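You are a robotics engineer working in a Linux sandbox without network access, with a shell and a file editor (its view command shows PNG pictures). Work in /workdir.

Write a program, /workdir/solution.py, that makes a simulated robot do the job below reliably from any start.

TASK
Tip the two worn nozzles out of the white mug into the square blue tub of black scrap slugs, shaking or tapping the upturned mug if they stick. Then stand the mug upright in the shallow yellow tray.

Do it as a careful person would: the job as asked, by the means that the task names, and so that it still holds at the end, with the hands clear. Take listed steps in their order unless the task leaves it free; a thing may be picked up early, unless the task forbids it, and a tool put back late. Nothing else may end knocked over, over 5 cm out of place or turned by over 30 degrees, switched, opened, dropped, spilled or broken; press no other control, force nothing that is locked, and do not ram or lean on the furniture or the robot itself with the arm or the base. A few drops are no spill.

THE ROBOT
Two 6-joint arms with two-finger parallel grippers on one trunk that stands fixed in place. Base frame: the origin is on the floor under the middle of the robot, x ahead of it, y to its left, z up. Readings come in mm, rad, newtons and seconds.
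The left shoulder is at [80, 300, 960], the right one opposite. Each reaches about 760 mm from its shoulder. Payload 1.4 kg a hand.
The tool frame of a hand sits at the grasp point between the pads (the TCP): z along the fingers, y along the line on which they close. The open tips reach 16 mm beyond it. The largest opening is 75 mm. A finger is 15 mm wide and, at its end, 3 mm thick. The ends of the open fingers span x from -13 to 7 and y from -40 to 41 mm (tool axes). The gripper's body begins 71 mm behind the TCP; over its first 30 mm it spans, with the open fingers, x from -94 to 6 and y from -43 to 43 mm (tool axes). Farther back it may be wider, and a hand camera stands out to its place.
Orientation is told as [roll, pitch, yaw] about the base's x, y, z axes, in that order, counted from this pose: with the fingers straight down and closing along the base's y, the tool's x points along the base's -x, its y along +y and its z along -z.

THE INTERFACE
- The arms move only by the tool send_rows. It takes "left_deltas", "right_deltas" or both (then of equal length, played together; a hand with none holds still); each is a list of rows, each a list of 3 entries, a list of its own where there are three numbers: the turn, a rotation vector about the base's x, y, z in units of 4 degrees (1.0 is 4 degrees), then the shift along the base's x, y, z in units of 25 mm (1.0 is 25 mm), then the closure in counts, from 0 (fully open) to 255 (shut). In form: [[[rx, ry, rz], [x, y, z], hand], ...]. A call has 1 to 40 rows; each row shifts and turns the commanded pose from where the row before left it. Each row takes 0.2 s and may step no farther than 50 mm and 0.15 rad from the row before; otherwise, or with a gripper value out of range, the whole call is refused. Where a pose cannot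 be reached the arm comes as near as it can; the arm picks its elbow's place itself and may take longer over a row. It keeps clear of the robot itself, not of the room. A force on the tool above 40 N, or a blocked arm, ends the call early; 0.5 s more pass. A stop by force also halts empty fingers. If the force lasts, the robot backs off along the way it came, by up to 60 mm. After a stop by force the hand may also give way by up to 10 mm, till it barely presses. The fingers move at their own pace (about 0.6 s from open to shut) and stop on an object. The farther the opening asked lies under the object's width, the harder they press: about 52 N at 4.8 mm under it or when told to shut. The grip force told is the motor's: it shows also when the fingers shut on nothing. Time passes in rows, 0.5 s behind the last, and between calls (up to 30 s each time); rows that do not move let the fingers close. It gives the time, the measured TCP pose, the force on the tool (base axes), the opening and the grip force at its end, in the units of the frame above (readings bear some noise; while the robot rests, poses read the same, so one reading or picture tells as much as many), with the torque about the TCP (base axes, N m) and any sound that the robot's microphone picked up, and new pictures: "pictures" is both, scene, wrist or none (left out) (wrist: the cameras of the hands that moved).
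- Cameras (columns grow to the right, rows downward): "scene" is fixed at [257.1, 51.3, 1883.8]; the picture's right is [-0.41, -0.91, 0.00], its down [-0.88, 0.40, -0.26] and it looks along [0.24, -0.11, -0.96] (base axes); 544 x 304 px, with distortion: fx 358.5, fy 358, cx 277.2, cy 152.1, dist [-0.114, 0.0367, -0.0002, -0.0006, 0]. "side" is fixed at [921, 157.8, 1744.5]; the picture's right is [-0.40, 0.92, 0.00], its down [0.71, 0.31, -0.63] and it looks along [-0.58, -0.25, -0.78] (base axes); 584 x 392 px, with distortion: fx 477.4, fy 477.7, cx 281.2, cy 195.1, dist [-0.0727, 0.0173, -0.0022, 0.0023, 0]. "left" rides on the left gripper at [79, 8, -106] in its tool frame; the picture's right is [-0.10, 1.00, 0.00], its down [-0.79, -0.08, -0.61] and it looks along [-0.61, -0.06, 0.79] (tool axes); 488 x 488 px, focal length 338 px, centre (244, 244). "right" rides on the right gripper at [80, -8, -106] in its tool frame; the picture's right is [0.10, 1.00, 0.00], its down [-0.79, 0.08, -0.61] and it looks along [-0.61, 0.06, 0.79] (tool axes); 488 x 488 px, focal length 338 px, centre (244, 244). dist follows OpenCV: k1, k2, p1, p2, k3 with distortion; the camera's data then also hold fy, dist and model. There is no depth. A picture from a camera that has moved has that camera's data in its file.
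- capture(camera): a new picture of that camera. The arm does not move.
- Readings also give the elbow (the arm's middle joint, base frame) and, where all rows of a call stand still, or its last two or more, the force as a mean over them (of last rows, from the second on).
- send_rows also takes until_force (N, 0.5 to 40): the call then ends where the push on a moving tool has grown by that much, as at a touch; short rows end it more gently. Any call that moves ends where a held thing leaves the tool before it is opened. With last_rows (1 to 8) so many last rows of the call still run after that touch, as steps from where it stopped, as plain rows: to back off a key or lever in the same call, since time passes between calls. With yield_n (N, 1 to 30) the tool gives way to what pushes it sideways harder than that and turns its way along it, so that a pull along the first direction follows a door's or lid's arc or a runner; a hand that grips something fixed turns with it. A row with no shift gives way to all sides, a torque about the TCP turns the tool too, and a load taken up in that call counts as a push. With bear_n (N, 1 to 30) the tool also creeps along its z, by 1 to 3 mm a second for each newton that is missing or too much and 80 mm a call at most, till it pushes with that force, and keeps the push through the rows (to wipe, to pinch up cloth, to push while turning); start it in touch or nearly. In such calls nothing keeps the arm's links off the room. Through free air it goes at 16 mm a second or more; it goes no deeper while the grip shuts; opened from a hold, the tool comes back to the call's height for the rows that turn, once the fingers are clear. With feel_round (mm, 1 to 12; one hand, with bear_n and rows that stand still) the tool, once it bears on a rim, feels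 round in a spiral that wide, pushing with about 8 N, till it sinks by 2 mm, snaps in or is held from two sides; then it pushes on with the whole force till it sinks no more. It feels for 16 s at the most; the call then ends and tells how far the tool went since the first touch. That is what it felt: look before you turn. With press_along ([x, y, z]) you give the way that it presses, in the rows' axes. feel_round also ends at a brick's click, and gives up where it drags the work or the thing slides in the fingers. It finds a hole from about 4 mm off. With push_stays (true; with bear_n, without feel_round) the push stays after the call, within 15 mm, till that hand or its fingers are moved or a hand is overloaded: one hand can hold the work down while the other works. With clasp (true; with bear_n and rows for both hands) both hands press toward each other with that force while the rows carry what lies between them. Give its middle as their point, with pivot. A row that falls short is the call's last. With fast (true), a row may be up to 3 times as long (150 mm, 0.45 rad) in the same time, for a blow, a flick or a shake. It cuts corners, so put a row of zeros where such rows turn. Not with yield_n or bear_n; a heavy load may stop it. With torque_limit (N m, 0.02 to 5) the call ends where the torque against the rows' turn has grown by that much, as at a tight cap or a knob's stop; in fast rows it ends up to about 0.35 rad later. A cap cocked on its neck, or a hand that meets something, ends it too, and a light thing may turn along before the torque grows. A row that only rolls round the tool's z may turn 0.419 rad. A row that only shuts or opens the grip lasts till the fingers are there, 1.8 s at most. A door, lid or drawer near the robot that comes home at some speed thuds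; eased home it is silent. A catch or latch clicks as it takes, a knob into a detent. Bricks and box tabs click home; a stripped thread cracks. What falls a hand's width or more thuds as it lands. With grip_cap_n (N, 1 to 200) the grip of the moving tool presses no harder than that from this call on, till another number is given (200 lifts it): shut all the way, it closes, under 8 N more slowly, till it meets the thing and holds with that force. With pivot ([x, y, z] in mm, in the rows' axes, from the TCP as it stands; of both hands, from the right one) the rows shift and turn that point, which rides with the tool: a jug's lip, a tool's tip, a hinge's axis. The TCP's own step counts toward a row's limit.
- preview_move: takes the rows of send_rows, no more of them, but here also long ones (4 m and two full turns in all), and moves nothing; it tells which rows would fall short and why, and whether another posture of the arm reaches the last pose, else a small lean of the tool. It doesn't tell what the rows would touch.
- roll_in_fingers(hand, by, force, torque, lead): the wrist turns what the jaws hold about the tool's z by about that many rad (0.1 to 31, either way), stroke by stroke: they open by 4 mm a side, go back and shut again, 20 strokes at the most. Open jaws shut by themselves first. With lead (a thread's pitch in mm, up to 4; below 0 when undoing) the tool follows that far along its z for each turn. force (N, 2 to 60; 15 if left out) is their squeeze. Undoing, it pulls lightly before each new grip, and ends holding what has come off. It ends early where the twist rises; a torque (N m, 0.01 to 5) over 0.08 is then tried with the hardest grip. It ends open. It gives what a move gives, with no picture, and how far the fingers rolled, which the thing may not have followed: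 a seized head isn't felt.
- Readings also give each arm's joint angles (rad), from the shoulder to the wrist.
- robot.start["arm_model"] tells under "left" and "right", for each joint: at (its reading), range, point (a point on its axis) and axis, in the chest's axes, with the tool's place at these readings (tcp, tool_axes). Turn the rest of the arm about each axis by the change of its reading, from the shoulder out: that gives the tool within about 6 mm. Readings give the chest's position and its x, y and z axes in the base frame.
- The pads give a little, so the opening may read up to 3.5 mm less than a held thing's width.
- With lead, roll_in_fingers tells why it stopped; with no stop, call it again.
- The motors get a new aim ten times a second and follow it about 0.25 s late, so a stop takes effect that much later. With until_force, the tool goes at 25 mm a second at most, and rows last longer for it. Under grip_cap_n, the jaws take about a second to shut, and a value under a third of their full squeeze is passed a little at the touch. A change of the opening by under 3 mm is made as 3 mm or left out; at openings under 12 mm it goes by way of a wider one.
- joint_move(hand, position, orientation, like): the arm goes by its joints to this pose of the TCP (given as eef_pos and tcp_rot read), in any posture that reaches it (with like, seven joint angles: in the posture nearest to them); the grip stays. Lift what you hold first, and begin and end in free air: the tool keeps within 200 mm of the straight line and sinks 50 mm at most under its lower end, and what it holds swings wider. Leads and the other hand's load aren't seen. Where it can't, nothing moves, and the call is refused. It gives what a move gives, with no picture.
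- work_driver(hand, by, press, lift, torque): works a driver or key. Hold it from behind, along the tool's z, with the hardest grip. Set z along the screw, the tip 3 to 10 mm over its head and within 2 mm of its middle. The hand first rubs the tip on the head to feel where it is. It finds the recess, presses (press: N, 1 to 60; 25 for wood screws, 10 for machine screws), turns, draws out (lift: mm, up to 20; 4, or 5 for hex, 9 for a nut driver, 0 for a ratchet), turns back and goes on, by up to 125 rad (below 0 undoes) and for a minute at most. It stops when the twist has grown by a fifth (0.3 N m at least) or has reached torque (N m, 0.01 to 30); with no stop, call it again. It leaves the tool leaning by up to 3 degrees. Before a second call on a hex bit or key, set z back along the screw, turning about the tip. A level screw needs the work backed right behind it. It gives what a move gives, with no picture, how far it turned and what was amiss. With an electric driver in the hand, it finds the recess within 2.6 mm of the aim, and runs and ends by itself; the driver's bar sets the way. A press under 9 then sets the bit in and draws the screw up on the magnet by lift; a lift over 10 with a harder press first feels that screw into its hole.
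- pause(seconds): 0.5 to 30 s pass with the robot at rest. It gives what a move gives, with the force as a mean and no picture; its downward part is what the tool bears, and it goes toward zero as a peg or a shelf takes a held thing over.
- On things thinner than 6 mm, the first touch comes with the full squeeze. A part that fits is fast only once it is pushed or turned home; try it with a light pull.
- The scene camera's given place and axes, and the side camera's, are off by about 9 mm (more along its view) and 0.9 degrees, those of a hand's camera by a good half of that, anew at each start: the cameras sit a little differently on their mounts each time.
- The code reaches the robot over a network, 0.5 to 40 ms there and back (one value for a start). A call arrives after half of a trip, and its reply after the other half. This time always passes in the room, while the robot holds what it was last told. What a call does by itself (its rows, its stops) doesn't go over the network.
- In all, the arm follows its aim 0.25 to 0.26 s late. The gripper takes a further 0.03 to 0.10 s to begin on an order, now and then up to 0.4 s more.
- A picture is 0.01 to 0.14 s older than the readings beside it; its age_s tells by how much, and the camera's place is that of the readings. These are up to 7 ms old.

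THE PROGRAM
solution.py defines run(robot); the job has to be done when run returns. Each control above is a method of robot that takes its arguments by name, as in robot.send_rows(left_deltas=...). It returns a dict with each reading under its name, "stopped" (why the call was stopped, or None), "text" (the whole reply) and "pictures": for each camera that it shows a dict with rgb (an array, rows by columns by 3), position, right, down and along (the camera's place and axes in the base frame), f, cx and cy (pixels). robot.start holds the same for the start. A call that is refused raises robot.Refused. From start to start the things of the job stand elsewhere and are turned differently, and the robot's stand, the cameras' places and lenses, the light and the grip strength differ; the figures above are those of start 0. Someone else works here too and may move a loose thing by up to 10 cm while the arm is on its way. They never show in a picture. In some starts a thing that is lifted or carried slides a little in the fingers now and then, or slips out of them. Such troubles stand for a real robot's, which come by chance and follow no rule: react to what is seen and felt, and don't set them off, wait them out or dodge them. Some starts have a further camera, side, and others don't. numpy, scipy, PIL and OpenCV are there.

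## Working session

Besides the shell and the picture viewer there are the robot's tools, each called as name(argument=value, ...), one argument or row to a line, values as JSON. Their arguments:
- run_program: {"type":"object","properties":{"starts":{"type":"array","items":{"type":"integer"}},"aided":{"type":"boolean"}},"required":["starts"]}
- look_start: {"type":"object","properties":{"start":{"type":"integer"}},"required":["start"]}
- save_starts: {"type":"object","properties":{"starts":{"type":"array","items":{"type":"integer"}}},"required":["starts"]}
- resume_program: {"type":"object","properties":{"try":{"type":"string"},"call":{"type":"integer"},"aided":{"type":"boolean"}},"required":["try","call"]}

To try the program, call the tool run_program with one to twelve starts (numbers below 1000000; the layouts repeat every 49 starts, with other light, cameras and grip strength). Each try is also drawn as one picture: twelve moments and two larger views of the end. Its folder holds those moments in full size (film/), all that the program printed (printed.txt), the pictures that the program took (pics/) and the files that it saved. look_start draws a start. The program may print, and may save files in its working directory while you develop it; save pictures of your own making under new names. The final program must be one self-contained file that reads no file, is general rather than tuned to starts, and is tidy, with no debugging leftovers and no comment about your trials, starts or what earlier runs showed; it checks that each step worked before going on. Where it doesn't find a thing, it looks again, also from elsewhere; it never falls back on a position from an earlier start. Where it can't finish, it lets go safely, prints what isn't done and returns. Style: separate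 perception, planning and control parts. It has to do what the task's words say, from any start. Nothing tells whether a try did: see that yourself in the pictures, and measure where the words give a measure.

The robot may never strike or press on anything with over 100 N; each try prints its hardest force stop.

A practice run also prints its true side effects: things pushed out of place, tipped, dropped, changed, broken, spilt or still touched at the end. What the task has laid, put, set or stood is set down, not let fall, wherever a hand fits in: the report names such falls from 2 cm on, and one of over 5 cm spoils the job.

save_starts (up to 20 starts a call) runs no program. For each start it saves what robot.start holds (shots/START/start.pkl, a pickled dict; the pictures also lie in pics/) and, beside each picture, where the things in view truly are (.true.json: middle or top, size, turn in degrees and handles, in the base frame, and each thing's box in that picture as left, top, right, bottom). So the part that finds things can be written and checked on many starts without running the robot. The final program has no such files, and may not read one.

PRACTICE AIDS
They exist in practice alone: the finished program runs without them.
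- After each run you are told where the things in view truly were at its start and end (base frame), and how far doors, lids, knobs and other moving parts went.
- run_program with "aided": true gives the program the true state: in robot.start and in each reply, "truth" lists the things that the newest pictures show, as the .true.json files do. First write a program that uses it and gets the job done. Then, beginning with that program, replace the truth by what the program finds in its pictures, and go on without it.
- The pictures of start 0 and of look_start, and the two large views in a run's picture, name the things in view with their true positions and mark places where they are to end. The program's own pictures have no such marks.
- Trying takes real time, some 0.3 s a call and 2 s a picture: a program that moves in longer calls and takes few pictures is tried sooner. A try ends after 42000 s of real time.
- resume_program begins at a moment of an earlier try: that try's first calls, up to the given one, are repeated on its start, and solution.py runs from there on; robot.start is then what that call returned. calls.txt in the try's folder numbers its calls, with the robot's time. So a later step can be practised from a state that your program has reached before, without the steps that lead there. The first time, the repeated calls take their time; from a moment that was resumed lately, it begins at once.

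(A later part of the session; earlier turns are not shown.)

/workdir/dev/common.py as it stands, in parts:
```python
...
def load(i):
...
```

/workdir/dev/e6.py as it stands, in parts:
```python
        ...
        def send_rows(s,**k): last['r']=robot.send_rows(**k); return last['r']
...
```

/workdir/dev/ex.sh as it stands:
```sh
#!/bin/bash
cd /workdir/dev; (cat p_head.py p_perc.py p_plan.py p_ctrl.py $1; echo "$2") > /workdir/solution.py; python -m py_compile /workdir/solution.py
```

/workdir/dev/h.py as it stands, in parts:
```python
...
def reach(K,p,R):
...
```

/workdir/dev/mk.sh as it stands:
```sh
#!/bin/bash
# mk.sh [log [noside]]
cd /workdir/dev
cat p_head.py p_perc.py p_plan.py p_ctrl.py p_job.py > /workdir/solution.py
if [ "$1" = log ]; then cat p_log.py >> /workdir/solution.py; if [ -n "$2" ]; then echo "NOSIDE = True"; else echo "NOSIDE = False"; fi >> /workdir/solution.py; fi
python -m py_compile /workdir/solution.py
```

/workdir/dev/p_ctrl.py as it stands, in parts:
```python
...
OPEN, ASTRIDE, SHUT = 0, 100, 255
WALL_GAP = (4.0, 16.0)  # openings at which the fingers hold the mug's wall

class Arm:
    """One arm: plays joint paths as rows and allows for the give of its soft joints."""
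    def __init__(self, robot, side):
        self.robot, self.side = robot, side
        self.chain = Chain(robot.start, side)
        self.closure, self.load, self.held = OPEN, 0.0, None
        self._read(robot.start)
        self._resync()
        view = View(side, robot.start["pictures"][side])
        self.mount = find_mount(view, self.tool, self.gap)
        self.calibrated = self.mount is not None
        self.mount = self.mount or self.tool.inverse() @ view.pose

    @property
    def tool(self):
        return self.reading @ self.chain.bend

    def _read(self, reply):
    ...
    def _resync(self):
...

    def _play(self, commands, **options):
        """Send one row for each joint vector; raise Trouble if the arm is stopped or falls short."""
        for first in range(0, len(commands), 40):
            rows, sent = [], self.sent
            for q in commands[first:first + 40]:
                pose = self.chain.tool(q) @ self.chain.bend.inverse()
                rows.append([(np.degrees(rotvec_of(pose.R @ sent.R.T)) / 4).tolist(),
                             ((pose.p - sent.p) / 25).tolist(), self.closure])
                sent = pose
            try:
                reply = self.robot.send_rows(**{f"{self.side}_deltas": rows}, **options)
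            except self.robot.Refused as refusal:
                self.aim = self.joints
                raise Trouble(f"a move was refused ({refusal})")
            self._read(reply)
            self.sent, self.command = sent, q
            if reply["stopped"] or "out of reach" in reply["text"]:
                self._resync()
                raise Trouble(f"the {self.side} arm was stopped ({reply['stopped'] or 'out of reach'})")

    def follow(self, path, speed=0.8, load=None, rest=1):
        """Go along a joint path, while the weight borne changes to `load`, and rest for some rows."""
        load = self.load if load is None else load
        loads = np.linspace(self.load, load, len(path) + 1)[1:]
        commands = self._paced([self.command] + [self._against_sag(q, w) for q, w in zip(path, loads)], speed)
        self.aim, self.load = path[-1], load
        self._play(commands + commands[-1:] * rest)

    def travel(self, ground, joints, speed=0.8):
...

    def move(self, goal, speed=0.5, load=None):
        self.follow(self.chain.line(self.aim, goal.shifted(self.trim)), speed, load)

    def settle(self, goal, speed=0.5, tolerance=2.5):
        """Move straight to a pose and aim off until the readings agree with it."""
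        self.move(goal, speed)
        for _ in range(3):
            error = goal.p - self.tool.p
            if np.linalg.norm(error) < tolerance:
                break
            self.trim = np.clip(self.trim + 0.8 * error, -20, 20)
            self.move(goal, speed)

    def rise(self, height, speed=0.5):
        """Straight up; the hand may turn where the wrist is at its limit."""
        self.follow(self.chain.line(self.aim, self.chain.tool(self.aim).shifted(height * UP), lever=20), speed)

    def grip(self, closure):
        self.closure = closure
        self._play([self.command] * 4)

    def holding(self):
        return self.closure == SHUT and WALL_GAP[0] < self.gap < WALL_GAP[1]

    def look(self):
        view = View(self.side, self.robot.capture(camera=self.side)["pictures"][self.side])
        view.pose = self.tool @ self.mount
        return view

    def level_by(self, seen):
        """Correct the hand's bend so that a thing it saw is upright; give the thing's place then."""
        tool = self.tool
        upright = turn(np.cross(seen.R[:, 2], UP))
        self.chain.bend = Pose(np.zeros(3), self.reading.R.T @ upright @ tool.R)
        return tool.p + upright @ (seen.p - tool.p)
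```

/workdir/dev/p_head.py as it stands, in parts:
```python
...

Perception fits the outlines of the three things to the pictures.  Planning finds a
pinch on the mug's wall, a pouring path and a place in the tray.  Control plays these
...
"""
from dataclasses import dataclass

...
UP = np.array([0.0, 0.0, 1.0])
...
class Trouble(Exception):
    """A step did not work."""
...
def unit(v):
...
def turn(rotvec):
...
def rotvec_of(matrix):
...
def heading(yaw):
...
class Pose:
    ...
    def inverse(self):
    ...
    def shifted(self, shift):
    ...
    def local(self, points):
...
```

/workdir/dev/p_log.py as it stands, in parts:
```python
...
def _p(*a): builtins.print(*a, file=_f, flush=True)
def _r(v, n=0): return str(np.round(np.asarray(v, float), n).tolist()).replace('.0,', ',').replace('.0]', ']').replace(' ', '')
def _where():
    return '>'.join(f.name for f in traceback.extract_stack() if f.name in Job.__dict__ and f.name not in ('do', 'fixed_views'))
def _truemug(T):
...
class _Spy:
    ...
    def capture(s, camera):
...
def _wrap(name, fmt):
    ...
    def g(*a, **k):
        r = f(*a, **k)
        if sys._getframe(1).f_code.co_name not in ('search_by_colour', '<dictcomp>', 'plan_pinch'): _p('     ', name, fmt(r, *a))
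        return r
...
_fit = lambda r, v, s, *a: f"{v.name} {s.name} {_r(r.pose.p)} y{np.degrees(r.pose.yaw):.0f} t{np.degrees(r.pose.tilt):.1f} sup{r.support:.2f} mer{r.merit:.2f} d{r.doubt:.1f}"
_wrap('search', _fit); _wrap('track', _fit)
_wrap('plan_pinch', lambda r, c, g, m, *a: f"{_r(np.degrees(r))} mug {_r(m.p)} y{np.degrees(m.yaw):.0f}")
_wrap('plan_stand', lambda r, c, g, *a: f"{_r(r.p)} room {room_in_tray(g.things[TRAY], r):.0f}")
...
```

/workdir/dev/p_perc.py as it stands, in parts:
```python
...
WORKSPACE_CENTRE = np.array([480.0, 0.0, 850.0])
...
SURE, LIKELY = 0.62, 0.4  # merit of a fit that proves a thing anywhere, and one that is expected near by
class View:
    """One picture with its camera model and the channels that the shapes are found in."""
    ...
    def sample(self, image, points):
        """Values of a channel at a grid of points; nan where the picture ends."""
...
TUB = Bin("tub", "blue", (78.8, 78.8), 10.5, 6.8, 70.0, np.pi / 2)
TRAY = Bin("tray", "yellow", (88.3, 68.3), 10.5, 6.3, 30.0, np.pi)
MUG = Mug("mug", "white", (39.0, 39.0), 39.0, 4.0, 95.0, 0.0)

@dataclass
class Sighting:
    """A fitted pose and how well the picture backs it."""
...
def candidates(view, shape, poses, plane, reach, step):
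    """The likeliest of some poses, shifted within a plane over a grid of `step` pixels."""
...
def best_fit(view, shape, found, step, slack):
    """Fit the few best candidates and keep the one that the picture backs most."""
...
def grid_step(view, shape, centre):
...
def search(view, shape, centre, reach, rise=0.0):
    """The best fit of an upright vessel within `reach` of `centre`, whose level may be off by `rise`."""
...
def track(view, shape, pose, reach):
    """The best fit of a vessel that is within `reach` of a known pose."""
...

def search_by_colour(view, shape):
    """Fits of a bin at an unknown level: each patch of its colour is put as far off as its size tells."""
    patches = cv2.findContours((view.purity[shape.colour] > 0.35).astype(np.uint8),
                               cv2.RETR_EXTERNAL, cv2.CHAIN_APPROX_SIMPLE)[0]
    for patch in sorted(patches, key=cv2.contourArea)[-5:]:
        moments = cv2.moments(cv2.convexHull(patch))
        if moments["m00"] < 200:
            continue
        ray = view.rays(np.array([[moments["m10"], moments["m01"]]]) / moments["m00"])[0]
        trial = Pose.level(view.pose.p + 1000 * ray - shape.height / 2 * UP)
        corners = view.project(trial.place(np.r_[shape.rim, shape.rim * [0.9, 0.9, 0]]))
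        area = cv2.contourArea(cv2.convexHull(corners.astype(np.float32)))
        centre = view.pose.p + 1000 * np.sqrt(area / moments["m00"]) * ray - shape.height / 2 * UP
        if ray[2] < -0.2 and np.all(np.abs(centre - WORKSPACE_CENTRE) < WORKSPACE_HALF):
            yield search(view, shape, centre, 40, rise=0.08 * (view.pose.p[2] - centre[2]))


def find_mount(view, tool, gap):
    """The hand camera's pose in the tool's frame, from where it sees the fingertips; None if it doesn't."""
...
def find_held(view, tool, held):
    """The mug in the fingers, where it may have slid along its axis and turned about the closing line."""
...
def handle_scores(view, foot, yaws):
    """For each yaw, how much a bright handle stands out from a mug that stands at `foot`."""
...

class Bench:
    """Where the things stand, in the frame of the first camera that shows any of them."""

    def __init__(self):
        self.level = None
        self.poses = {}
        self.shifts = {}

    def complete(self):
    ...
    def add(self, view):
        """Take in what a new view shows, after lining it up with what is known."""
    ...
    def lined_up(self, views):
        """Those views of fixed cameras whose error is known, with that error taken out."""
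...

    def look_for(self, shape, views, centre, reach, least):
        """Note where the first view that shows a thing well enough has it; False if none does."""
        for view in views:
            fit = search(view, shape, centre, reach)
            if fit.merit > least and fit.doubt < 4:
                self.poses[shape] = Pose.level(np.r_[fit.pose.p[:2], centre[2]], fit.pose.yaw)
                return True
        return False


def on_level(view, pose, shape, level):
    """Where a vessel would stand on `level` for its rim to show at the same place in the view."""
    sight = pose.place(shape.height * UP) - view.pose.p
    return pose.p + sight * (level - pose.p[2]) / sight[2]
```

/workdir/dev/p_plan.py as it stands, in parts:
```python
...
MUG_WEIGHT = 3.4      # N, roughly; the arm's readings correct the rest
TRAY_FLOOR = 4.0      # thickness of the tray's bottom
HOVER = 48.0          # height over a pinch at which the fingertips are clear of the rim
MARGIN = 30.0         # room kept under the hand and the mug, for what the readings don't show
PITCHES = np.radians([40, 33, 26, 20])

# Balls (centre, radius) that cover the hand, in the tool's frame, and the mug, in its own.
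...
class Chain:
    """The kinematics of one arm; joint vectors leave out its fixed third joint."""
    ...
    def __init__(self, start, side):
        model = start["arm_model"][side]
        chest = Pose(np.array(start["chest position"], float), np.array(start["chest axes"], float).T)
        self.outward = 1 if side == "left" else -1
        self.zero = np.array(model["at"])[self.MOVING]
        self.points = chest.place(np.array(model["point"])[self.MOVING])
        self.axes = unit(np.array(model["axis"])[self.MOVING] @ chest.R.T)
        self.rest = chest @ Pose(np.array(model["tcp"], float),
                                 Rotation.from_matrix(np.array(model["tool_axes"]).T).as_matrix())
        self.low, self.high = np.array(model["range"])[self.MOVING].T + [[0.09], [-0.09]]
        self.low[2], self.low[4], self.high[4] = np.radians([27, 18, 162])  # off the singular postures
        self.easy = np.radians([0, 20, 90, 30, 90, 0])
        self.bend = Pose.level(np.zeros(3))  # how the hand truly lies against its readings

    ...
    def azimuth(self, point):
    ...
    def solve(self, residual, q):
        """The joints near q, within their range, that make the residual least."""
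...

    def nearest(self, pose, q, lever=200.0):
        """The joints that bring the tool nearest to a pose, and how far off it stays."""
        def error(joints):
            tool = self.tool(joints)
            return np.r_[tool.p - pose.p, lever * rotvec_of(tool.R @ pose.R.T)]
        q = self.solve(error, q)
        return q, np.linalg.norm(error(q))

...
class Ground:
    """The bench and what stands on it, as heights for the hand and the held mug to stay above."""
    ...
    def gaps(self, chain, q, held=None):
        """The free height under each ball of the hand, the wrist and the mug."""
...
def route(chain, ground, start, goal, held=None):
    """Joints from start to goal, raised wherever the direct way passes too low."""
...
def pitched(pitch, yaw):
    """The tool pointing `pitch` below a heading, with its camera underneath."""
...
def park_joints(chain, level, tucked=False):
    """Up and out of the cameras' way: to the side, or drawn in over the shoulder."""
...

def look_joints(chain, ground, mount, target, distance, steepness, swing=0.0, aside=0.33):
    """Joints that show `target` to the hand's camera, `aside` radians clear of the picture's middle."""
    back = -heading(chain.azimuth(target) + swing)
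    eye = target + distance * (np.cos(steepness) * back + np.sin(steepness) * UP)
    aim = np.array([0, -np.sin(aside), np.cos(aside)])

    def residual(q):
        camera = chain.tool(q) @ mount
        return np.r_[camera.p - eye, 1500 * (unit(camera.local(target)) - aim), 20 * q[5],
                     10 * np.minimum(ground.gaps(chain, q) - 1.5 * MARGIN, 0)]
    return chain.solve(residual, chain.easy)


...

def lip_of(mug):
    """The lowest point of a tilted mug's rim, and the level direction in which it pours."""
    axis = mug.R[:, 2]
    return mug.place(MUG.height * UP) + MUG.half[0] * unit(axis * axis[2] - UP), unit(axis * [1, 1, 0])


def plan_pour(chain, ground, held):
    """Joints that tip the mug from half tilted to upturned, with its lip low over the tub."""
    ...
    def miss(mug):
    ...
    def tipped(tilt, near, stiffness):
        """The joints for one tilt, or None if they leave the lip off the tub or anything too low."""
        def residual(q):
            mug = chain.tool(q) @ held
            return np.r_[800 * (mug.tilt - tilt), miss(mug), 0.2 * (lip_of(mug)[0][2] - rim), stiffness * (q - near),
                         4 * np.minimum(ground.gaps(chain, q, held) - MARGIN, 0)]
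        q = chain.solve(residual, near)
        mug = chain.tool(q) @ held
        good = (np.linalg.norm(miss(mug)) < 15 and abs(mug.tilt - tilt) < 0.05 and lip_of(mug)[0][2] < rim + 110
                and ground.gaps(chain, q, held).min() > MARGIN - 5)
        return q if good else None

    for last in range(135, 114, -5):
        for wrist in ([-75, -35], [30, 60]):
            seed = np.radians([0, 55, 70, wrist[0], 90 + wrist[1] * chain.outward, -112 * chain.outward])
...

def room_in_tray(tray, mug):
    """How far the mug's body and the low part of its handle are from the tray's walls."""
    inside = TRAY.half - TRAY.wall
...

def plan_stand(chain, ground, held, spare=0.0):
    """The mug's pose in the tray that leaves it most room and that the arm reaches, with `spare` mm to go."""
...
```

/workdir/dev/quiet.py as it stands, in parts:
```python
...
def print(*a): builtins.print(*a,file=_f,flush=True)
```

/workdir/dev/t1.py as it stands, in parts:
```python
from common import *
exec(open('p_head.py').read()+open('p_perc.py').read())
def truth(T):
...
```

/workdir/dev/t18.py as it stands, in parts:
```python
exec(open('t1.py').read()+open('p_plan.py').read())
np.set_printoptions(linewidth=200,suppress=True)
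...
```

View /workdir/v/m.png

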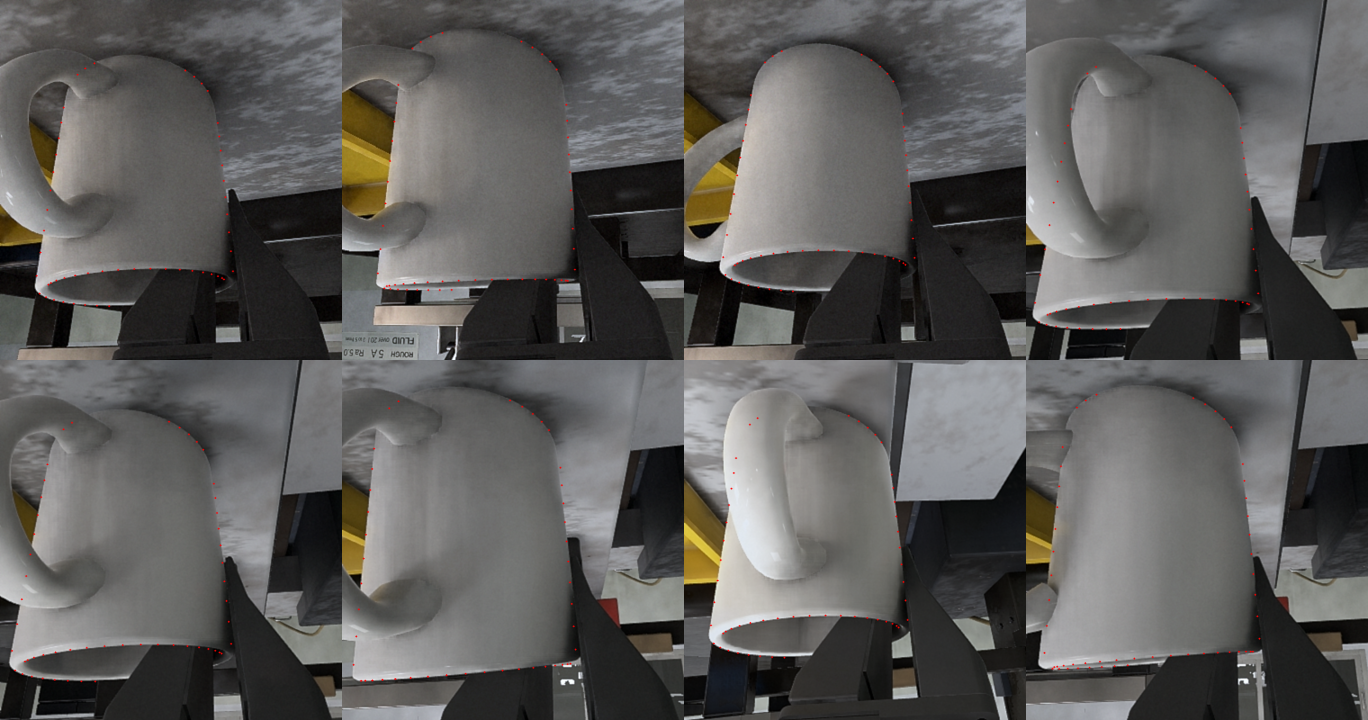

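```bash
cd /workdir/dev && python - <<'E'
s=open('p_plan.py').read()
s=s.replace('''HOVER = 48.0          # height over a pinch at which the fingertips are clear of the rim
MARGIN = 30.0         # room kept under the hand and the mug, for what the readings don't show
PITCHES = np.radians([40, 33, 26, 20])
''','''HOVER = 42.0          # height of the tool over the mug's rim at which the fingertips are clear of it
MARGIN = 30.0         # room kept under the hand and the mug, for what the readings don't show
SKIM = 20.0           # room kept under the upright mug, which is carried low
UPRIGHT = np.radians(10)  # a mug tilted by less stands, or comes to stand when it is let go
TOOL = Pose.level(np.zeros(3))

# Pinches on the mug's wall, firmest first: the fingers' pitch in degrees, the tool's depth under
# the rim and its place ahead of the mug's middle, so that the flat fingers sit well in the curve.
PINCHES = [(60, 31, 4), (55, 28, 6), (50, 24, 8), (45, 19, 7), (40, 13, 6), (33, 9, 6)]
''')
s=s.replace("self.bend = Pose.level(np.zeros(3))  #","self.bend = TOOL  #")
a=s.index('    def nearest('); b=s.index('@dataclass\nclass Ground')
s=s[:a]+'''    def nearest(self, pose, q, lever=200.0, tip=TOOL):
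        """The joints that bring the tool, or a `tip` fixed to it, nearest to a pose, and how far off it stays."""
        def error(joints):
            at = self.tool(joints) @ tip
            return np.r_[at.p - pose.p, lever * rotvec_of(at.R @ pose.R.T)]
        q = self.solve(error, q)
        return q, np.linalg.norm(error(q))

    def reaches(self, *poses):
        return all(self.nearest(pose, self.easy)[1] < 1 for pose in poses)

    def line(self, q, goal, lever=200.0, tip=TOOL):
        """Joints along a straight move."""
        start, path = self.tool(q) @ tip, []
        shift, spin = goal.p - start.p, rotvec_of(goal.R @ start.R.T)
        count = 1 + int(max(np.linalg.norm(shift) / 25, np.linalg.norm(spin) / 0.15))
        for share in np.arange(1, count + 1) / count:
            q, error = self.nearest(Pose(start.p + share * shift, turn(share * spin) @ start.R), q, lever, tip)
            if error > 12:
                raise Trouble("a straight move leaves the arm's reach")
            path.append(q)
        return path


'''+s[b:]
a=s.index('def look_joints('); b=s.index('def lip_of(')
s=s[:a]+'''def look_joints(chain, ground, mount, target, distance, steepness, swing=0.0, roll=0.0):
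    """Joints that show `target` to the hand's camera, in the half of its picture that is free of the fingers."""
    back = np.cos(steepness) * -heading(chain.azimuth(target) + swing) + np.sin(steepness) * UP
    aim = np.array([0, -np.sin(0.3), np.cos(0.3)])

    def residual(q):
        camera = chain.tool(q) @ mount
        off = camera.p - target - distance * back
        return np.r_[off - 0.7 * (off @ back) * back, 1000 * (unit(camera.local(target)) - aim), 20 * (q[5] - roll),
                     10 * np.minimum(ground.gaps(chain, q) - 1.5 * MARGIN, 0)]
    return chain.solve(residual, np.r_[-chain.azimuth(target), chain.easy[1:5], roll])


def pinch(yaw, pitch, depth, ahead):
    """The tool in the mug's frame, astride the wall on its left, which stays on top while the mug pours."""
    across = (MUG.half[0] - MUG.wall / 2 - 1.5) * heading(yaw + np.pi / 2)
    return Pose(across + ahead * heading(yaw) + (MUG.height - depth) * UP, pitched(np.radians(pitch), yaw))


def hovering(hold):
    """The tool over a pinch, in the mug's frame."""
    return Pose(np.r_[hold.p[:2], MUG.height + HOVER], hold.R)


def plan_pinch(chain, ground, mug, pouring):
    """The firmest pinch, clear of the handle, from which the rest of the job can be done."""
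    straight = chain.azimuth(mug.p + [0, MUG.half[0], 0]) - mug.yaw
    for style in PINCHES:
        for yaw in straight + np.radians([0, 15, -15, 30, -30, 50, -50]):
            hold = pinch(yaw, *style)
            farther = (mug @ hold).shifted(12 * heading(mug.yaw + yaw))
            if np.cos(yaw + np.pi / 2) > np.cos(np.radians(48)) or not chain.reaches(farther, mug @ hovering(hold)):
                continue
            try:
                plan_stand(chain, ground, hold.inverse(), spare=12)
                if pouring:
                    plan_pour(chain, ground, hold.inverse())
            except Trouble:
                break
            return hold
    raise Trouble("no hold on the mug lets the arm reach both tub and tray")


'''+s[b:]
s=s.replace('''        """The joints for one tilt, or None if they leave the lip off the tub or anything too low."""
        def residual(q):
            mug = chain.tool(q) @ held
            return np.r_[800 * (mug.tilt - tilt), miss(mug), 0.2 * (lip_of(mug)[0][2] - rim), stiffness * (q - near),
                         4 * np.minimum(ground.gaps(chain, q, held) - MARGIN, 0)]
''','''        """The joints for one tilt, or None if they leave the lip off the tub or anything too low."""
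        care = np.interp(np.degrees(tilt), [55, 95], [0.25, 1.0])  # nothing slides out before the mug is level

        def residual(q):
            mug = chain.tool(q) @ held
            return np.r_[800 * (mug.tilt - tilt), care * miss(mug), 0.2 * (lip_of(mug)[0][2] - rim),
                         stiffness * (q - near), 4 * np.minimum(ground.gaps(chain, q, held) - MARGIN, 0)]
''')
s=s.replace("good = (np.linalg.norm(miss(mug)) < 15 and abs(mug.tilt - tilt) < 0.05 and lip_of(mug)[0][2] < rim + 110\n                and ground.gaps(chain, q, held).min() > MARGIN - 5)",
"good = (care * np.linalg.norm(miss(mug)) < 20 and abs(mug.tilt - tilt) < 0.05\n                and lip_of(mug)[0][2] < rim + 110 and ground.gaps(chain, q, held).min() > MARGIN - 5)")
a=s.index('    for last in range(135'); b=s.index('def room_in_tray')
s=s[:a]+'''    seed = np.r_[-chain.azimuth(tub) - 0.2, np.radians([55, 70, -75, 55, -112])]
    for last in range(135, 114, -5):
        path = [tipped(np.radians(last), seed, 10)]
        for tilt in range(last - 5, 54, -5):
            if path[0] is not None:
                path.insert(0, tipped(np.radians(tilt), path[0], 70))
        if path[0] is not None:
            return path
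    raise Trouble("the arm cannot upturn the mug over the tub")


'''+s[b:]
a=s.index('def plan_stand(')
s=s[:a]+'''def clear_of_tray(tray, mug):
    """How far the mug's body is outside the tray."""
    return np.linalg.norm(np.maximum(np.abs(tray.local(mug.p)[:2]) - TRAY.half, 0)) - MUG.half[0]


def carried(ground, mug):
    """The upright mug over its place, just high enough to pass over the tray's rim."""
    return Pose.level(np.r_[mug.p[:2], ground.level + TRAY.height + SKIM], mug.yaw)


def plan_stand(chain, ground, held, spare=0.0):
    """The mug's pose in the tray that leaves it most room and that the arm reaches, with `spare` mm to go."""
    tray = ground.things[TRAY]
    tool = held.inverse()
    straight = chain.azimuth(tray.p + [0, MUG.half[0], 0]) - np.arctan2(tool.R[1, 2], tool.R[0, 2])
    options = []
    for swing in np.radians([0, 12, -12, 24, -24]):
        for x in range(-36, 37, 6):
            for y in range(-15, 16, 3):
                mug = Pose.level(tray.place([x, y, TRAY_FLOOR]), straight + swing)
                room = room_in_tray(tray, mug)
                if room > 9:
                    options.append((min(room, 21) - 0.05 * np.hypot(x, y) - 5 * abs(swing), mug))
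    limit = np.inf
    for _, mug in sorted(options, key=lambda option: -option[0]):
        distance = np.linalg.norm((mug.p - chain.points[0])[:2])
        if distance < limit:
            farther = carried(ground, mug).shifted(spare * heading(chain.azimuth(mug.p)))
            if chain.nearest(farther, chain.easy, lever=80, tip=held)[1] < (1 if spare else 7):
                return mug
            limit = distance - 1
    raise Trouble("the arm cannot stand the mug in the tray")


def plan_carry(ground, start, place):
    """Poses of the mug, a short step apart, straight up and then straight to above a place."""
    count = int(np.ceil(np.linalg.norm((place.p - start.p)[:2]) / 50))
    spin = (place.yaw - start.yaw + np.pi) % (2 * np.pi) - np.pi
    return [carried(ground, Pose.level(start.p + share * (place.p - start.p), start.yaw + share * spin))
            for share in np.linspace(0, 1, 1 + max(count, 1))]
'''
open('p_plan.py','w').write(s)

s=open('p_perc.py').read()
s=s.replace('''def search_by_colour(''','''def search_leaning(view, centre, reach):
    """The best fit of a mug that leans on something near `centre`."""
    step = 1.5 * grid_step(view, MUG, centre)
    turns = [turn(tilt * heading(way)) for tilt in (0.25, 0.45, 0.65) for way in np.arange(0, 6.2, np.pi / 5)]
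    poses = [Pose(centre + (MUG.height + 5) * UP - MUG.height * R[:, 2], R) for R in turns]
    found = candidates(view, MUG, poses, np.eye(3)[:2], reach, step)
    return best_fit(view, MUG, found, step, [30, 30, 20, 0.2, 0.2, 0.01])


def search_by_colour(''')
s=s.replace('''class Bench:''','''def warmth_in(view, tub):
    """How warm the colours are that show through the tub's opening, at one pixel a mm."""
    axis = np.arange(-72.0, 73.0)
    opening = tub.place(np.dstack([*np.meshgrid(axis, axis), np.full((len(axis), len(axis)), TUB.height)]))
    rgb = np.nan_to_num(view.sample(cv2.GaussianBlur(view.rgb, (0, 0), 2.0), opening), nan=0.0)
    return np.where(rgb.mean(2) > 0, (rgb[..., 0] - rgb[..., 2]) / (rgb.mean(2) + 10), -1)


def count_nozzles(warmth, warmest_scrap):
    """0, 1 or 2: the nozzles are warmer in colour than tub and slugs, and two spread farther than one can."""
    patches = cv2.morphologyEx((warmth > warmest_scrap).astype(np.uint8), cv2.MORPH_OPEN, np.ones((4, 4), np.uint8))
    if not patches.any():
        return 0
    return 1 if 2 * cv2.minEnclosingCircle(cv2.findNonZero(patches))[1] < 31 else 2


class Bench:''')
a=s.index('    def look_for('); b=s.index('def on_level(')
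s=s[:a]+'''    def look_for(self, shape, views, centre, reach, least):
        """Note where the view that shows a thing best has it; False if none shows it well enough."""
        fits = [search(view, shape, centre, reach) for view in views]
        fits = [fit for fit in fits if fit.merit > least and fit.doubt < 4]
        if fits:
            pose = max(fits, key=lambda fit: min(fit.merit, 0.8)).pose
            self.poses[shape] = Pose.level(np.r_[pose.p[:2], centre[2]], pose.yaw)
        return bool(fits)


'''+s[b:]
open('p_perc.py','w').write(s)

s=open('p_head.py').read()
s=s.replace("from dataclasses import dataclass","import re\nfrom dataclasses import dataclass")
open('p_head.py','w').write(s)

s=open('p_ctrl.py').read()
s=s.replace("WALL_GAP = (4.0, 16.0)","WALL_GAP = (2.5, 16.0)")
s=s.replace('''        view = View(side, robot.start["pictures"][side])
        self.mount = find_mount(view, self.tool, self.gap)
        self.calibrated = self.mount is not None
        self.mount = self.mount or self.tool.inverse() @ view.pose

    @property
    def tool(self):
        return self.reading @ self.chain.bend
''','''        self.mount, self.calibrated = None, False
        self._view(robot.start)

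    @property
    def tool(self):
        return self.reading @ self.chain.bend

    @property
    def tip(self):
        """What straight moves steer: the mug while it is held, else the tool."""
        return TOOL if self.held is None else self.held

    @property
    def place(self):
        return self.tool @ self.tip

    def _view(self, reply):
        """The hand camera's picture; the first one that shows the fingertips well tells how the camera sits."""
        view = View(self.side, reply["pictures"][self.side])
        if not self.calibrated and self.held is None:
            mount = find_mount(view, self.reading, self.gap)
            self.calibrated = mount is not None
            self.mount = mount or self.reading.inverse() @ view.pose
        view.pose = self.tool @ self.mount
        return view
''')
a=s.index('    def _play('); b=s.index('    def follow(')
s=s[:a]+'''    def _play(self, commands, **options):
        """Send one row for each joint vector; raise Trouble if the arm is stopped or falls well short."""
        while commands:
            poses = [self.sent] + [self.chain.tool(q) @ self.chain.bend.inverse() for q in commands[:40]]
            rows = [[(np.degrees(rotvec_of(b.R @ a.R.T)) / 4).tolist(), ((b.p - a.p) / 25).tolist(), self.closure]
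                    for a, b in zip(poses, poses[1:])]
            try:
                reply = self.robot.send_rows(**{f"{self.side}_deltas": rows}, **options)
            except self.robot.Refused as refusal:
                self.aim = self.joints
                raise Trouble(f"a move was refused ({refusal})")
            self._read(reply)
            short = re.search(r"out of reach.*?row (\\d+).*?short by ([\\d.]+) mm and ([\\d.]+) rad", reply["text"])
            if reply["stopped"] or short and (float(short[2]) > 3 or float(short[3]) > 0.1):
                self._resync()
                raise Trouble(f"the {self.side} arm did not finish a move: {reply['stopped'] or short[0]}")
            played = int(short[1]) if short else len(rows)
            self.sent, self.command, commands = poses[played], commands[played - 1], commands[played:]

'''+s[b:]
a=s.index('    def move(')
s=s[:a]+'''    def move(self, goal, speed=0.5, load=None):
        """Straight to a pose; a held mug may tilt a little where that adds to the arm's reach."""
        lever = 200 if self.held is None else 60
        self.follow(self.chain.line(self.aim, goal.shifted(self.trim), lever, self.tip), speed, load)

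    def settle(self, goal, speed=0.5, tolerance=2.5):
        """Move straight to a pose and aim off until the readings agree with it."""
        self.move(goal, speed)
        for _ in range(3):
            error = goal.p - self.place.p
            if np.linalg.norm(error) < tolerance:
                break
            self.trim = np.clip(self.trim + 0.7 * error, -20, 20)
            self.move(goal, speed)

    def rise(self, height, speed=0.5):
        """Straight up; the hand may turn where the wrist is at its limit."""
        self.trim = np.zeros(3)
        self.follow(self.chain.line(self.aim, self.tool.shifted(height * UP), lever=20), speed)

    def shake(self, stroke):
        """Jerk the hand up by `stroke` and down again, a few times."""
        low = self.command
        high = self.chain.nearest(self.chain.tool(low).shifted(stroke * UP), low, lever=100)[0]
        self._play([high, high, low, low] * 4 + [low] * 3, fast=True)

    def grip(self, closure):
        self.closure = closure
        self._play([self.command] * 4)

    def holding(self):
        return self.held is not None and WALL_GAP[0] < self.gap < WALL_GAP[1]

    def look(self):
        return self._view(self.robot.capture(camera=self.side))

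    def level_by(self, seen):
        """Correct the hand's bend so that a thing it saw is upright; give the shift and turn of all that it saw."""
        before = self.tool
        upright = turn(np.cross(seen.R[:, 2], UP))
        self.chain.bend = Pose(np.zeros(3), self.reading.R.T @ upright @ before.R)
        return self.tool @ before.inverse()
'''
open('p_ctrl.py','w').write(s)
E
cat > p_job.py <<'E'


# ---------------------------------------------------------------- the job

ATTEMPTS = 8
SHAKES = (0, 40, 75, 110)  # the stroke of the shake in one pour after the other
YAWS = np.radians(np.arange(0, 360, 5))
MUG_LOOKS = [(300, 0.8, 0.0), (340, 1.0, 0.5), (340, 1.0, -0.5)]  # distance, steepness and swing
TUB_LOOKS = [(330, 1.55, 0.0, 1.9), (380, 1.3, 0.0, 0.0)]         # the same, and the hand's roll


class Job:
    """The steps of the job.  The left arm works and the right one lends its camera.

    The bench's map is shifted by `offset` to match the working arm's readings.
    """

    def __init__(self, robot):
        self.robot = robot
        self.arm, self.helper = Arm(robot, "left"), Arm(robot, "right")
        self.cameras = [name for name in ("scene", "side") if name in robot.start["pictures"]]
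        self.start_level = min(self.arm.tool.p[2], self.helper.tool.p[2]) - 25
        self.bench, self.offset = Bench(), np.zeros(3)
        self.origin = self.first_hold = self.warmest_scrap = None
        self.pours, self.nozzles, self.standing = 0, 0, False

    @property
    def pouring(self):
        return self.nozzles < 2 and self.pours < len(SHAKES)

    # Looking

    def fixed_views(self):
        return [View(name, self.robot.capture(camera=name)["pictures"][name]) for name in self.cameras]

    def ground(self):
        level = self.start_level if self.bench.level is None else self.bench.level + self.offset[2]
        return Ground(level, {shape: pose.shifted(self.offset) for shape, pose in self.bench.poses.items()
                              if shape is not MUG or self.arm.held is None})

    def park(self, arm, tucked=False):
        ground = self.ground()
        arm.travel(ground, park_joints(arm.chain, ground.level, tucked))

    def look_at(self, arm, target, *viewpoint):
        ground = self.ground()
        arm.travel(ground, look_joints(arm.chain, ground, arm.mount, target, *viewpoint))
        return arm.look()

    def survey(self):
        """Map the bench with the fixed cameras, with the arms placed otherwise or their own cameras if need be."""
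        for tucked in (False, True):
            for arm in (self.arm, self.helper):
                self.park(arm, tucked)
            for view in self.fixed_views():
                self.bench.add(view)
            if self.bench.complete():
                return
        for arm in (self.arm, self.helper):
            for across in (250, 0):
                target = np.array([WORKSPACE_CENTRE[0], across * arm.chain.outward, self.ground().level])
                self.bench.add(self.look_at(arm, target, 450, 0.9))
            self.park(arm)
            if self.bench.complete():
                return
        raise Trouble("no camera finds the " + " or the ".join(
            shape.name for shape in (MUG, TUB, TRAY) if shape not in self.bench.poses))

    def moved(self, shape):
        """Look whether a bin has been moved, and if so note its new place."""
        known = self.bench.poses[shape]
        self.bench.look_for(shape, self.bench.lined_up(self.fixed_views()), known.p, 130, LIKELY)
        if np.linalg.norm(self.bench.poses[shape].p - known.p) > 10:
            return True
        self.bench.poses[shape] = known
        return False

    def locate_mug(self):
        """The mug's pose for the working arm, and the tray's as seen in the same picture."""
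        arm, bench = self.arm, self.bench
        for viewpoint in MUG_LOOKS:
            things = self.ground().things
            view = self.look_at(arm, 0.7 * things[MUG].p + 0.3 * things[TRAY].p + 50 * UP, *viewpoint)
            mug = search(view, MUG, things[MUG].p, 140, rise=40)
            if mug.merit < 0.8 or mug.pose.tilt > UPRIGHT:
                mug = max(mug, search_leaning(view, things[MUG].p, 140), key=lambda fit: fit.merit)
            views = bench.lined_up(self.fixed_views())
            mapped = bench.look_for(MUG, views, bench.poses[MUG].p, 140, SURE)
            bench.look_for(TRAY, views, bench.poses[TRAY].p, 130, SURE)
            if mug.merit > SURE:
                break
        else:
            raise Trouble("the mug is not found standing")
        tray = search(view, TRAY, bench.poses[TRAY].p + self.offset, 60, rise=40)
        scores = 2 * handle_scores(view, mug.pose @ Pose.level(np.zeros(3), -mug.pose.yaw), YAWS)
        level = tray if tray.merit > SURE else mug
        fix = arm.level_by(level.pose) if level.pose.tilt < UPRIGHT else TOOL
        mug = fix @ mug.pose @ Pose.level(np.zeros(3), -mug.pose.yaw)
        if mug.tilt < UPRIGHT and mapped:
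            scores += sum(handle_scores(view, Pose.level(search(view, MUG, bench.poses[MUG].p, 15).pose.p), YAWS)
                          for view in views)
            floor = TRAY_FLOOR if clear_of_tray(bench.poses[TRAY], bench.poses[MUG]) < -20 else 0
            self.offset = mug.p - floor * UP - bench.poses[MUG].p
        elif tray.merit > SURE:
            self.offset = (fix @ tray.pose).p - bench.poses[TRAY].p
        self.note_mug(mug)
        mug = mug @ Pose.level(np.zeros(3), YAWS[np.argmax(scores)])
        return mug, fix @ tray.pose if tray.merit > SURE else self.ground().things[TRAY]

    def note_mug(self, mug):
        self.bench.poses[MUG] = Pose.level(np.r_[(mug.p - self.offset)[:2], self.bench.level])

    def track_mug(self, mug):
        """The mug as the hand's camera sees it from close by; the map is shifted along with it."""
        fit = track(self.arm.look(), MUG, mug, 35)
        if fit.merit < SURE or np.linalg.norm(fit.pose.p - mug.p) > 22:
            raise Trouble("the mug is no longer where it was")
        seen = fit.pose
        if mug.tilt < UPRIGHT:
            seen = Pose.level((self.arm.level_by(seen) @ seen).p, mug.yaw)
        self.offset = self.offset + seen.p - mug.p
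        return seen

    def look_into_tub(self):
        """Maps of the colours in the tub, from one viewpoint after the other."""
        for viewpoint in TUB_LOOKS:
            self.moved(TUB)
            tub = self.bench.poses[TUB]
            view = self.look_at(self.helper, tub.p + 30 * UP, *viewpoint)
            self.park(self.helper)
            fit = search(view, TUB, tub.p, 90, rise=40)
            if fit.merit > LIKELY:
                yield warmth_in(view, fit.pose)

    def measure_hold(self):
        """Find where the mug now sits in the fingers; False if it has slid or turned so far that it may fall."""
        arm = self.arm
        if not arm.holding():
            raise Trouble("the mug is not between the fingers")
        fit = find_held(arm.look(), arm.tool, arm.held)
        if fit.merit > SURE:
            arm.held = arm.tool.inverse() @ fit.pose
        hold = arm.held.inverse()
        return (hold.p[2] < min(self.first_hold.p[2] + 17, MUG.height)
                and np.linalg.norm(rotvec_of(hold.R @ self.first_hold.R.T)) < np.radians(15))

    # Handling

    def pick_up(self, mug):
        arm = self.arm
        hold = plan_pinch(arm.chain, self.ground(), mug, self.pouring)
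        arm.closure = ASTRIDE
        near = mug @ hovering(hold).shifted(25 * UP - 25 * unit(hold.R[:, 2] * [1, 1, 0]))
        arm.travel(self.ground(), arm.chain.nearest(near, arm.chain.easy)[0])
        mug = self.track_mug(mug)
        for _ in range(3):
            arm.settle(mug @ hovering(hold))
            last, mug = mug, self.track_mug(mug)
            if np.linalg.norm(mug.p - last.p) < 5:
                break
        arm.settle(mug @ hold, speed=0.35)
        arm.grip(SHUT)
        arm.held, self.first_hold, self.origin = arm.tool.inverse() @ mug, hold, mug
        if not self.measure_hold():
            raise Trouble("the fingers have a poor hold on the mug")
        arm.follow([arm.aim], speed=0.2, load=MUG_WEIGHT)

    def carry(self, place, any_hold=False):
        """Take the mug low and upright to above a place, checking the hold after each short step."""
        for step in plan_carry(self.ground(), self.arm.place, place):
            self.arm.settle(step, tolerance=7)
            if not self.measure_hold() and not any_hold:
                raise Trouble("the mug has slid in the fingers")

    def lower(self, place):
        """Ease the mug down till its weight is off the hand; False if it meets something on the way."""
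        arm = self.arm
        arm.settle(place.shifted(14 * UP), speed=0.3, tolerance=4)
        self.measure_hold()
        if arm.place.p[2] > place.p[2] + 23:
            return False
        arm.move(place.shifted(-2 * UP), speed=0.15, load=0.0)
        return arm.place.p[2] < place.p[2] + 15

    def release(self):
        arm = self.arm
        if arm.held is not None:
            self.note_mug(arm.place)
        arm.held, arm.load = None, 0.0
        arm.grip(ASTRIDE)
        arm.rise(max(self.ground().level + MUG.height + HOVER + 35 - arm.tool.p[2], 20), speed=0.35)

    def pour(self):
        """Upturn the mug over the tub, shaking it if an earlier pour was not enough, and come back over the tray."""
        arm = self.arm
        self.carry(plan_stand(arm.chain, self.ground(), arm.held))
        self.moved(TUB)
        for _ in range(3):
            path = plan_pour(arm.chain, self.ground(), arm.held)
            arm.travel(self.ground(), path[0], speed=0.6)
            self.measure_hold()
            if not self.moved(TUB):
                break
        path = plan_pour(arm.chain, self.ground(), arm.held)
        arm.follow(path, speed=0.45, rest=4)
        if SHAKES[self.pours]:
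            arm.shake(SHAKES[self.pours])
        self.pours += 1
        arm.follow(path[::-1], speed=0.6)
        self.measure_hold()
        self.over_tray()

    def over_tray(self):
        arm, ground = self.arm, self.ground()
        above = carried(ground, plan_stand(arm.chain, ground, arm.held))
        arm.travel(ground, arm.chain.nearest(above, arm.chain.easy, 60, arm.held)[0], speed=0.6)
        self.measure_hold()

    def count(self):
        for warmth in self.look_into_tub():
            self.nozzles = max(self.nozzles, count_nozzles(warmth, self.warmest_scrap))
            if self.nozzles == 2:
                break

    def stand(self):
        arm = self.arm
        for _ in range(3):
            place = plan_stand(arm.chain, self.ground(), arm.held)
            self.carry(place, any_hold=True)
            if not self.moved(TRAY) and self.lower(place):
                return self.release()
        raise Trouble("the mug doesn't come down on the tray's floor")

    def put_back(self):
        """Set a mug that is still held down: where it is, if that is flat and near, else where it came from."""
        arm, ground = self.arm, self.ground()
        if arm.place.tilt > 3 * UPRIGHT or arm.place.p[2] > ground.level + TUB.height:
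            self.over_tray()
        self.measure_hold()
        mug, tray = arm.place, ground.things[TRAY]
        if clear_of_tray(tray, mug) > 3 and np.linalg.norm((mug.p - self.origin.p)[:2]) < 60:
            place = Pose.level(np.r_[mug.p[:2], ground.level], mug.yaw)
        elif room_in_tray(tray, mug) > 3 and mug.p[2] < ground.level + SKIM:
            place = Pose.level(np.r_[mug.p[:2], ground.level + TRAY_FLOOR], mug.yaw)
        else:
            place = self.origin if self.origin.tilt < UPRIGHT else plan_stand(arm.chain, ground, arm.held)
            self.carry(place, any_hold=True)
        self.lower(place)

    def let_go(self):
        """Get the hands free and clear after a step that failed."""
        for step in (self.put_back if self.arm.holding() else None, self.release,
                     lambda: self.park(self.helper), lambda: self.park(self.arm)):
            try:
                if step:
                    step()
            except Trouble as trouble:
                print("While letting go:", trouble)

    def attempt(self):
        """Do what is left to do; it is all done once the mug is seen standing in the tray after the pour."""
        mug, tray = self.locate_mug()
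        self.standing = mug.tilt < UPRIGHT and room_in_tray(tray, mug) > -4
        if self.standing and not self.pouring:
            return True
        self.standing = False
        self.pick_up(mug)
        while self.pouring:
            self.pour()
            self.count()
        self.stand()
        return False

    def do(self):
        for arm in (self.arm, self.helper):
            arm.rise(120)
        self.survey()
        self.warmest_scrap = next((np.percentile(warmth, 99.5) + 0.03 for warmth in self.look_into_tub()), 0.03)
        for _ in range(ATTEMPTS):
            try:
                if self.attempt():
                    break
            except Trouble as trouble:
                print("Starting afresh:", trouble)
                self.let_go()
        self.park(self.arm)

    def report(self):
        if self.nozzles < 2:
            print(f"Not done: {self.nozzles} of the 2 nozzles seen in the tub.")
        if not self.standing:
            print("Not done: the mug is not seen standing in the tray.")
        if self.nozzles == 2 and self.standing:
            print("Done: both nozzles are in the tub and the mug stands in the tray.")


def run(robot):
    job = Job(robot)
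    try:
        job.do()
    except Trouble as trouble:
        print("Giving up:", trouble)
        job.let_go()
    job.report()
E
cat > t10.py <<'E'
exec(open('t1.py').read()+open('p_plan.py').read())
import time,sys
np.set_printoptions(linewidth=200,suppress=True)
for i in eval(sys.argv[1]):
    s,T=load(i); G=truth(T); ch=Chain(s,'left'); g=Ground(860.,{TUB:G['tub'],TRAY:G['tray']}); t0=time.time()
    try:
        hold=plan_pinch(ch,g,G['mug'],True); held=hold.inverse()
        P=plan_pour(ch,g,held); M=[ch.tool(q)@held for q in P]; m=plan_stand(ch,g,held)
        tl=np.degrees([x.tilt for x in M]); lz=[lip_of(x)[0][2]-930 for x in M]; ms=[np.linalg.norm((lip_of(x)[0]+25*lip_of(x)[1]-G['tub'].p)[:2]) for x in M]
        q=ch.nearest(carried(g,m),ch.easy,60,held)[0]; R=route(ch,g,q,P[0],held); R2=route(ch,g,P[0],q,held)
        print(i,f'p{np.degrees(-np.arcsin(hold.R[2,2])):.0f} room{room_in_tray(G["tray"],m):.0f} tilt{tl[-1]:.0f} lip',np.interp([95,120,140],tl,lz).round(),'miss',np.interp([55,85,95,110],tl,ms).round(),f'jump{np.degrees(np.abs(np.diff(P,axis=0)).max()):.0f} maxtilt{max(np.degrees((ch.tool(q)@held).tilt) for q in R):.0f} gap{min(g.gaps(ch,q,held).min() for q in R):.0f} {time.time()-t0:.1f}s')
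    except Trouble as e: print(i,e)
E
python t10.py "range(40)" | sed 's/\.//g; s/  */ /g' | paste - -
```

```text
0 p60 room23 tilt135 lip [ 30 60 103] miss [50 7 3 1] jump6 maxtilt55 gap28 09s	1 p60 room23 tilt125 lip [29 62 73] miss [15 3 2 1] jump8 maxtilt55 gap24 10s
2 p55 room23 tilt135 lip [30 59 97] miss [53 9 5 2] jump7 maxtilt55 gap26 11s	3 p60 room23 tilt135 lip [29 59 93] miss [41 5 3 1] jump6 maxtilt55 gap28 08s
4 p60 room23 tilt120 lip [30 67 67] miss [18 3 2 1] jump7 maxtilt55 gap28 08s	5 p55 room23 tilt135 lip [30 60 98] miss [33 4 2 1] jump6 maxtilt55 gap28 11s
6 p55 room23 tilt135 lip [30 56 85] miss [35 4 2 1] jump6 maxtilt55 gap28 13s	7 p60 room23 tilt130 lip [30 61 84] miss [37 4 2 1] jump6 maxtilt55 gap24 10s
8 p60 room23 tilt130 lip [ 29 61 101] miss [34 4 2 1] jump6 maxtilt55 gap28 08s	9 p60 room23 tilt125 lip [29 63 95] miss [29 3 2 1] jump6 maxtilt55 gap28 08s
10 p60 room23 tilt120 lip [30 82 82] miss [8 2 1 1] jump8 maxtilt55 gap7 08s	11 p60 room23 tilt135 lip [ 30 61 104] miss [39 5 2 1] jump6 maxtilt55 gap24 08s
12 p60 room23 tilt130 lip [ 29 61 108] miss [24 4 2 1] jump7 maxtilt55 gap28 08s	13 p60 room23 tilt125 lip [29 63 99] miss [29 3 2 1] jump7 maxtilt55 gap28 09s
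14 p60 room22 tilt130 lip [29 61 86] miss [11 4 2 1] jump9 maxtilt55 gap28 10s	15 p60 room20 tilt135 lip [ 29 60 103] miss [40 3 3 1] jump7 maxtilt55 gap28 07s
16 p60 room23 tilt135 lip [ 30 60 103] miss [42 5 2 1] jump7 maxtilt55 gap28 07s	17 p60 room23 tilt135 lip [ 30 60 103] miss [53 7 4 1] jump6 maxtilt55 gap23 10s
18 p60 room22 tilt125 lip [29 62 75] miss [31 4 2 1] jump6 maxtilt55 gap28 08s	19 p60 room23 tilt130 lip [29 60 80] miss [37 4 2 1] jump6 maxtilt55 gap27 10s
20 p60 room23 tilt125 lip [29 61 71] miss [32 4 2 1] jump6 maxtilt55 gap28 08s	21 p60 room23 tilt130 lip [29 60 84] miss [38 5 2 1] jump6 maxtilt55 gap26 09s
22 p60 room23 tilt130 lip [30 60 84] miss [39 4 2 1] jump7 maxtilt55 gap28 08s	23 p60 room23 tilt135 lip [ 30 60 103] miss [58 9 4 2] jump6 maxtilt55 gap28 07s
24 p60 room23 tilt135 lip [ 29 59 104] miss [61 9 4 1] jump7 maxtilt55 gap28 08s	25 p50 room23 tilt135 lip [29 59 91] miss [45 7 3 2] jump6 maxtilt55 gap13 12s
26 p60 room23 tilt135 lip [ 30 60 103] miss [40 6 3 1] jump8 maxtilt55 gap18 08s	27 p60 room23 tilt125 lip [ 29 63 104] miss [20 3 2 1] jump7 maxtilt55 gap28 08s
28 p60 room23 tilt135 lip [ 30 60 103] miss [50 7 4 1] jump6 maxtilt55 gap27 11s	29 p55 room23 tilt135 lip [29 59 97] miss [49 7 3 1] jump6 maxtilt55 gap13 12s
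30 p50 room23 tilt135 lip [29 59 91] miss [48 8 4 2] jump6 maxtilt55 gap12 14s	31 p60 room23 tilt125 lip [29 63 90] miss [30 3 2 1] jump7 maxtilt55 gap28 08s
32 p60 room23 tilt130 lip [29 60 84] miss [35 4 2 1] jump7 maxtilt55 gap28 09s	33 p40 room23 tilt135 lip [32 60 89] miss [41 8 4 2] jump5 maxtilt55 gap14 15s
34 p60 room23 tilt135 lip [ 29 59 104] miss [70 12 5 2] jump7 maxtilt55 gap28 08s	35 p60 room23 tilt130 lip [29 61 85] miss [36 4 2 1] jump6 maxtilt55 gap28 09s
36 p60 room23 tilt135 lip [ 29 60 103] miss [47 6 3 1] jump7 maxtilt55 gap28 08s	37 p60 room23 tilt130 lip [29 60 84] miss [37 4 2 1] jump6 maxtilt55 gap28 08s
38 p45 room23 tilt135 lip [30 59 89] miss [46 10 6 2] jump8 maxtilt55 gap23 15s	39 p50 room23 tilt135 lip [33 54 82] miss [41 6 2 1] jump6 maxtilt55 gap28 13s
```

```bash
cd /workdir/dev && python - <<'E'
s=open('p_log.py').read()
s=s.replace('''_wrap('plan_pinch', lambda r, c, g, m, *a: f"{_r(np.degrees(r))} mug {_r(m.p)} y{np.degrees(m.yaw):.0f}")''',
'''_wrap('plan_pinch', lambda r, c, g, m, *a: f"pitch {np.degrees(-np.arcsin(r.R[2, 2])):.0f} mug {_r(m.p)} y{np.degrees(m.yaw):.0f} t{np.degrees(m.tilt):.0f}")
_wrap('search_leaning', lambda r, v, *a: _fit(r, v, MUG))
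def _hold(r, v, tool, held):
    h = r.pose.inverse() @ tool; f = _S['job'].first_hold; _S['shots'][-1]['fit'] = (r.pose.p, r.pose.R)
    return f"depth {95 - h.p[2]:.0f} moved {_r(f.R.T @ (h.p - f.p))} rot {_r(np.degrees(rotvec_of(h.R.T @ f.R)))} sup{r.support:.2f} mer{r.merit:.2f} at {_r(r.pose.p)} t{np.degrees(r.pose.tilt):.0f} off {_r(_S['job'].offset)}"
_wrap('find_held', _hold)
_wrap('count_nozzles', lambda r, w, t: f"{r} thr {t:.2f} area {(w > t).sum()}")
def print(*a): builtins.print(*a); _p('PRINT', *a)''')
s=s.replace("f.name not in ('do', 'fixed_views')","f.name not in ('do', 'fixed_views', 'attempt', 'look_at')")
s=s.replace("'<dictcomp>', 'plan_pinch')","'<dictcomp>', 'plan_pinch', '<genexpr>')")
open('p_log.py','w').write(s)
E
./mk.sh log
```

```text
(no output)
```

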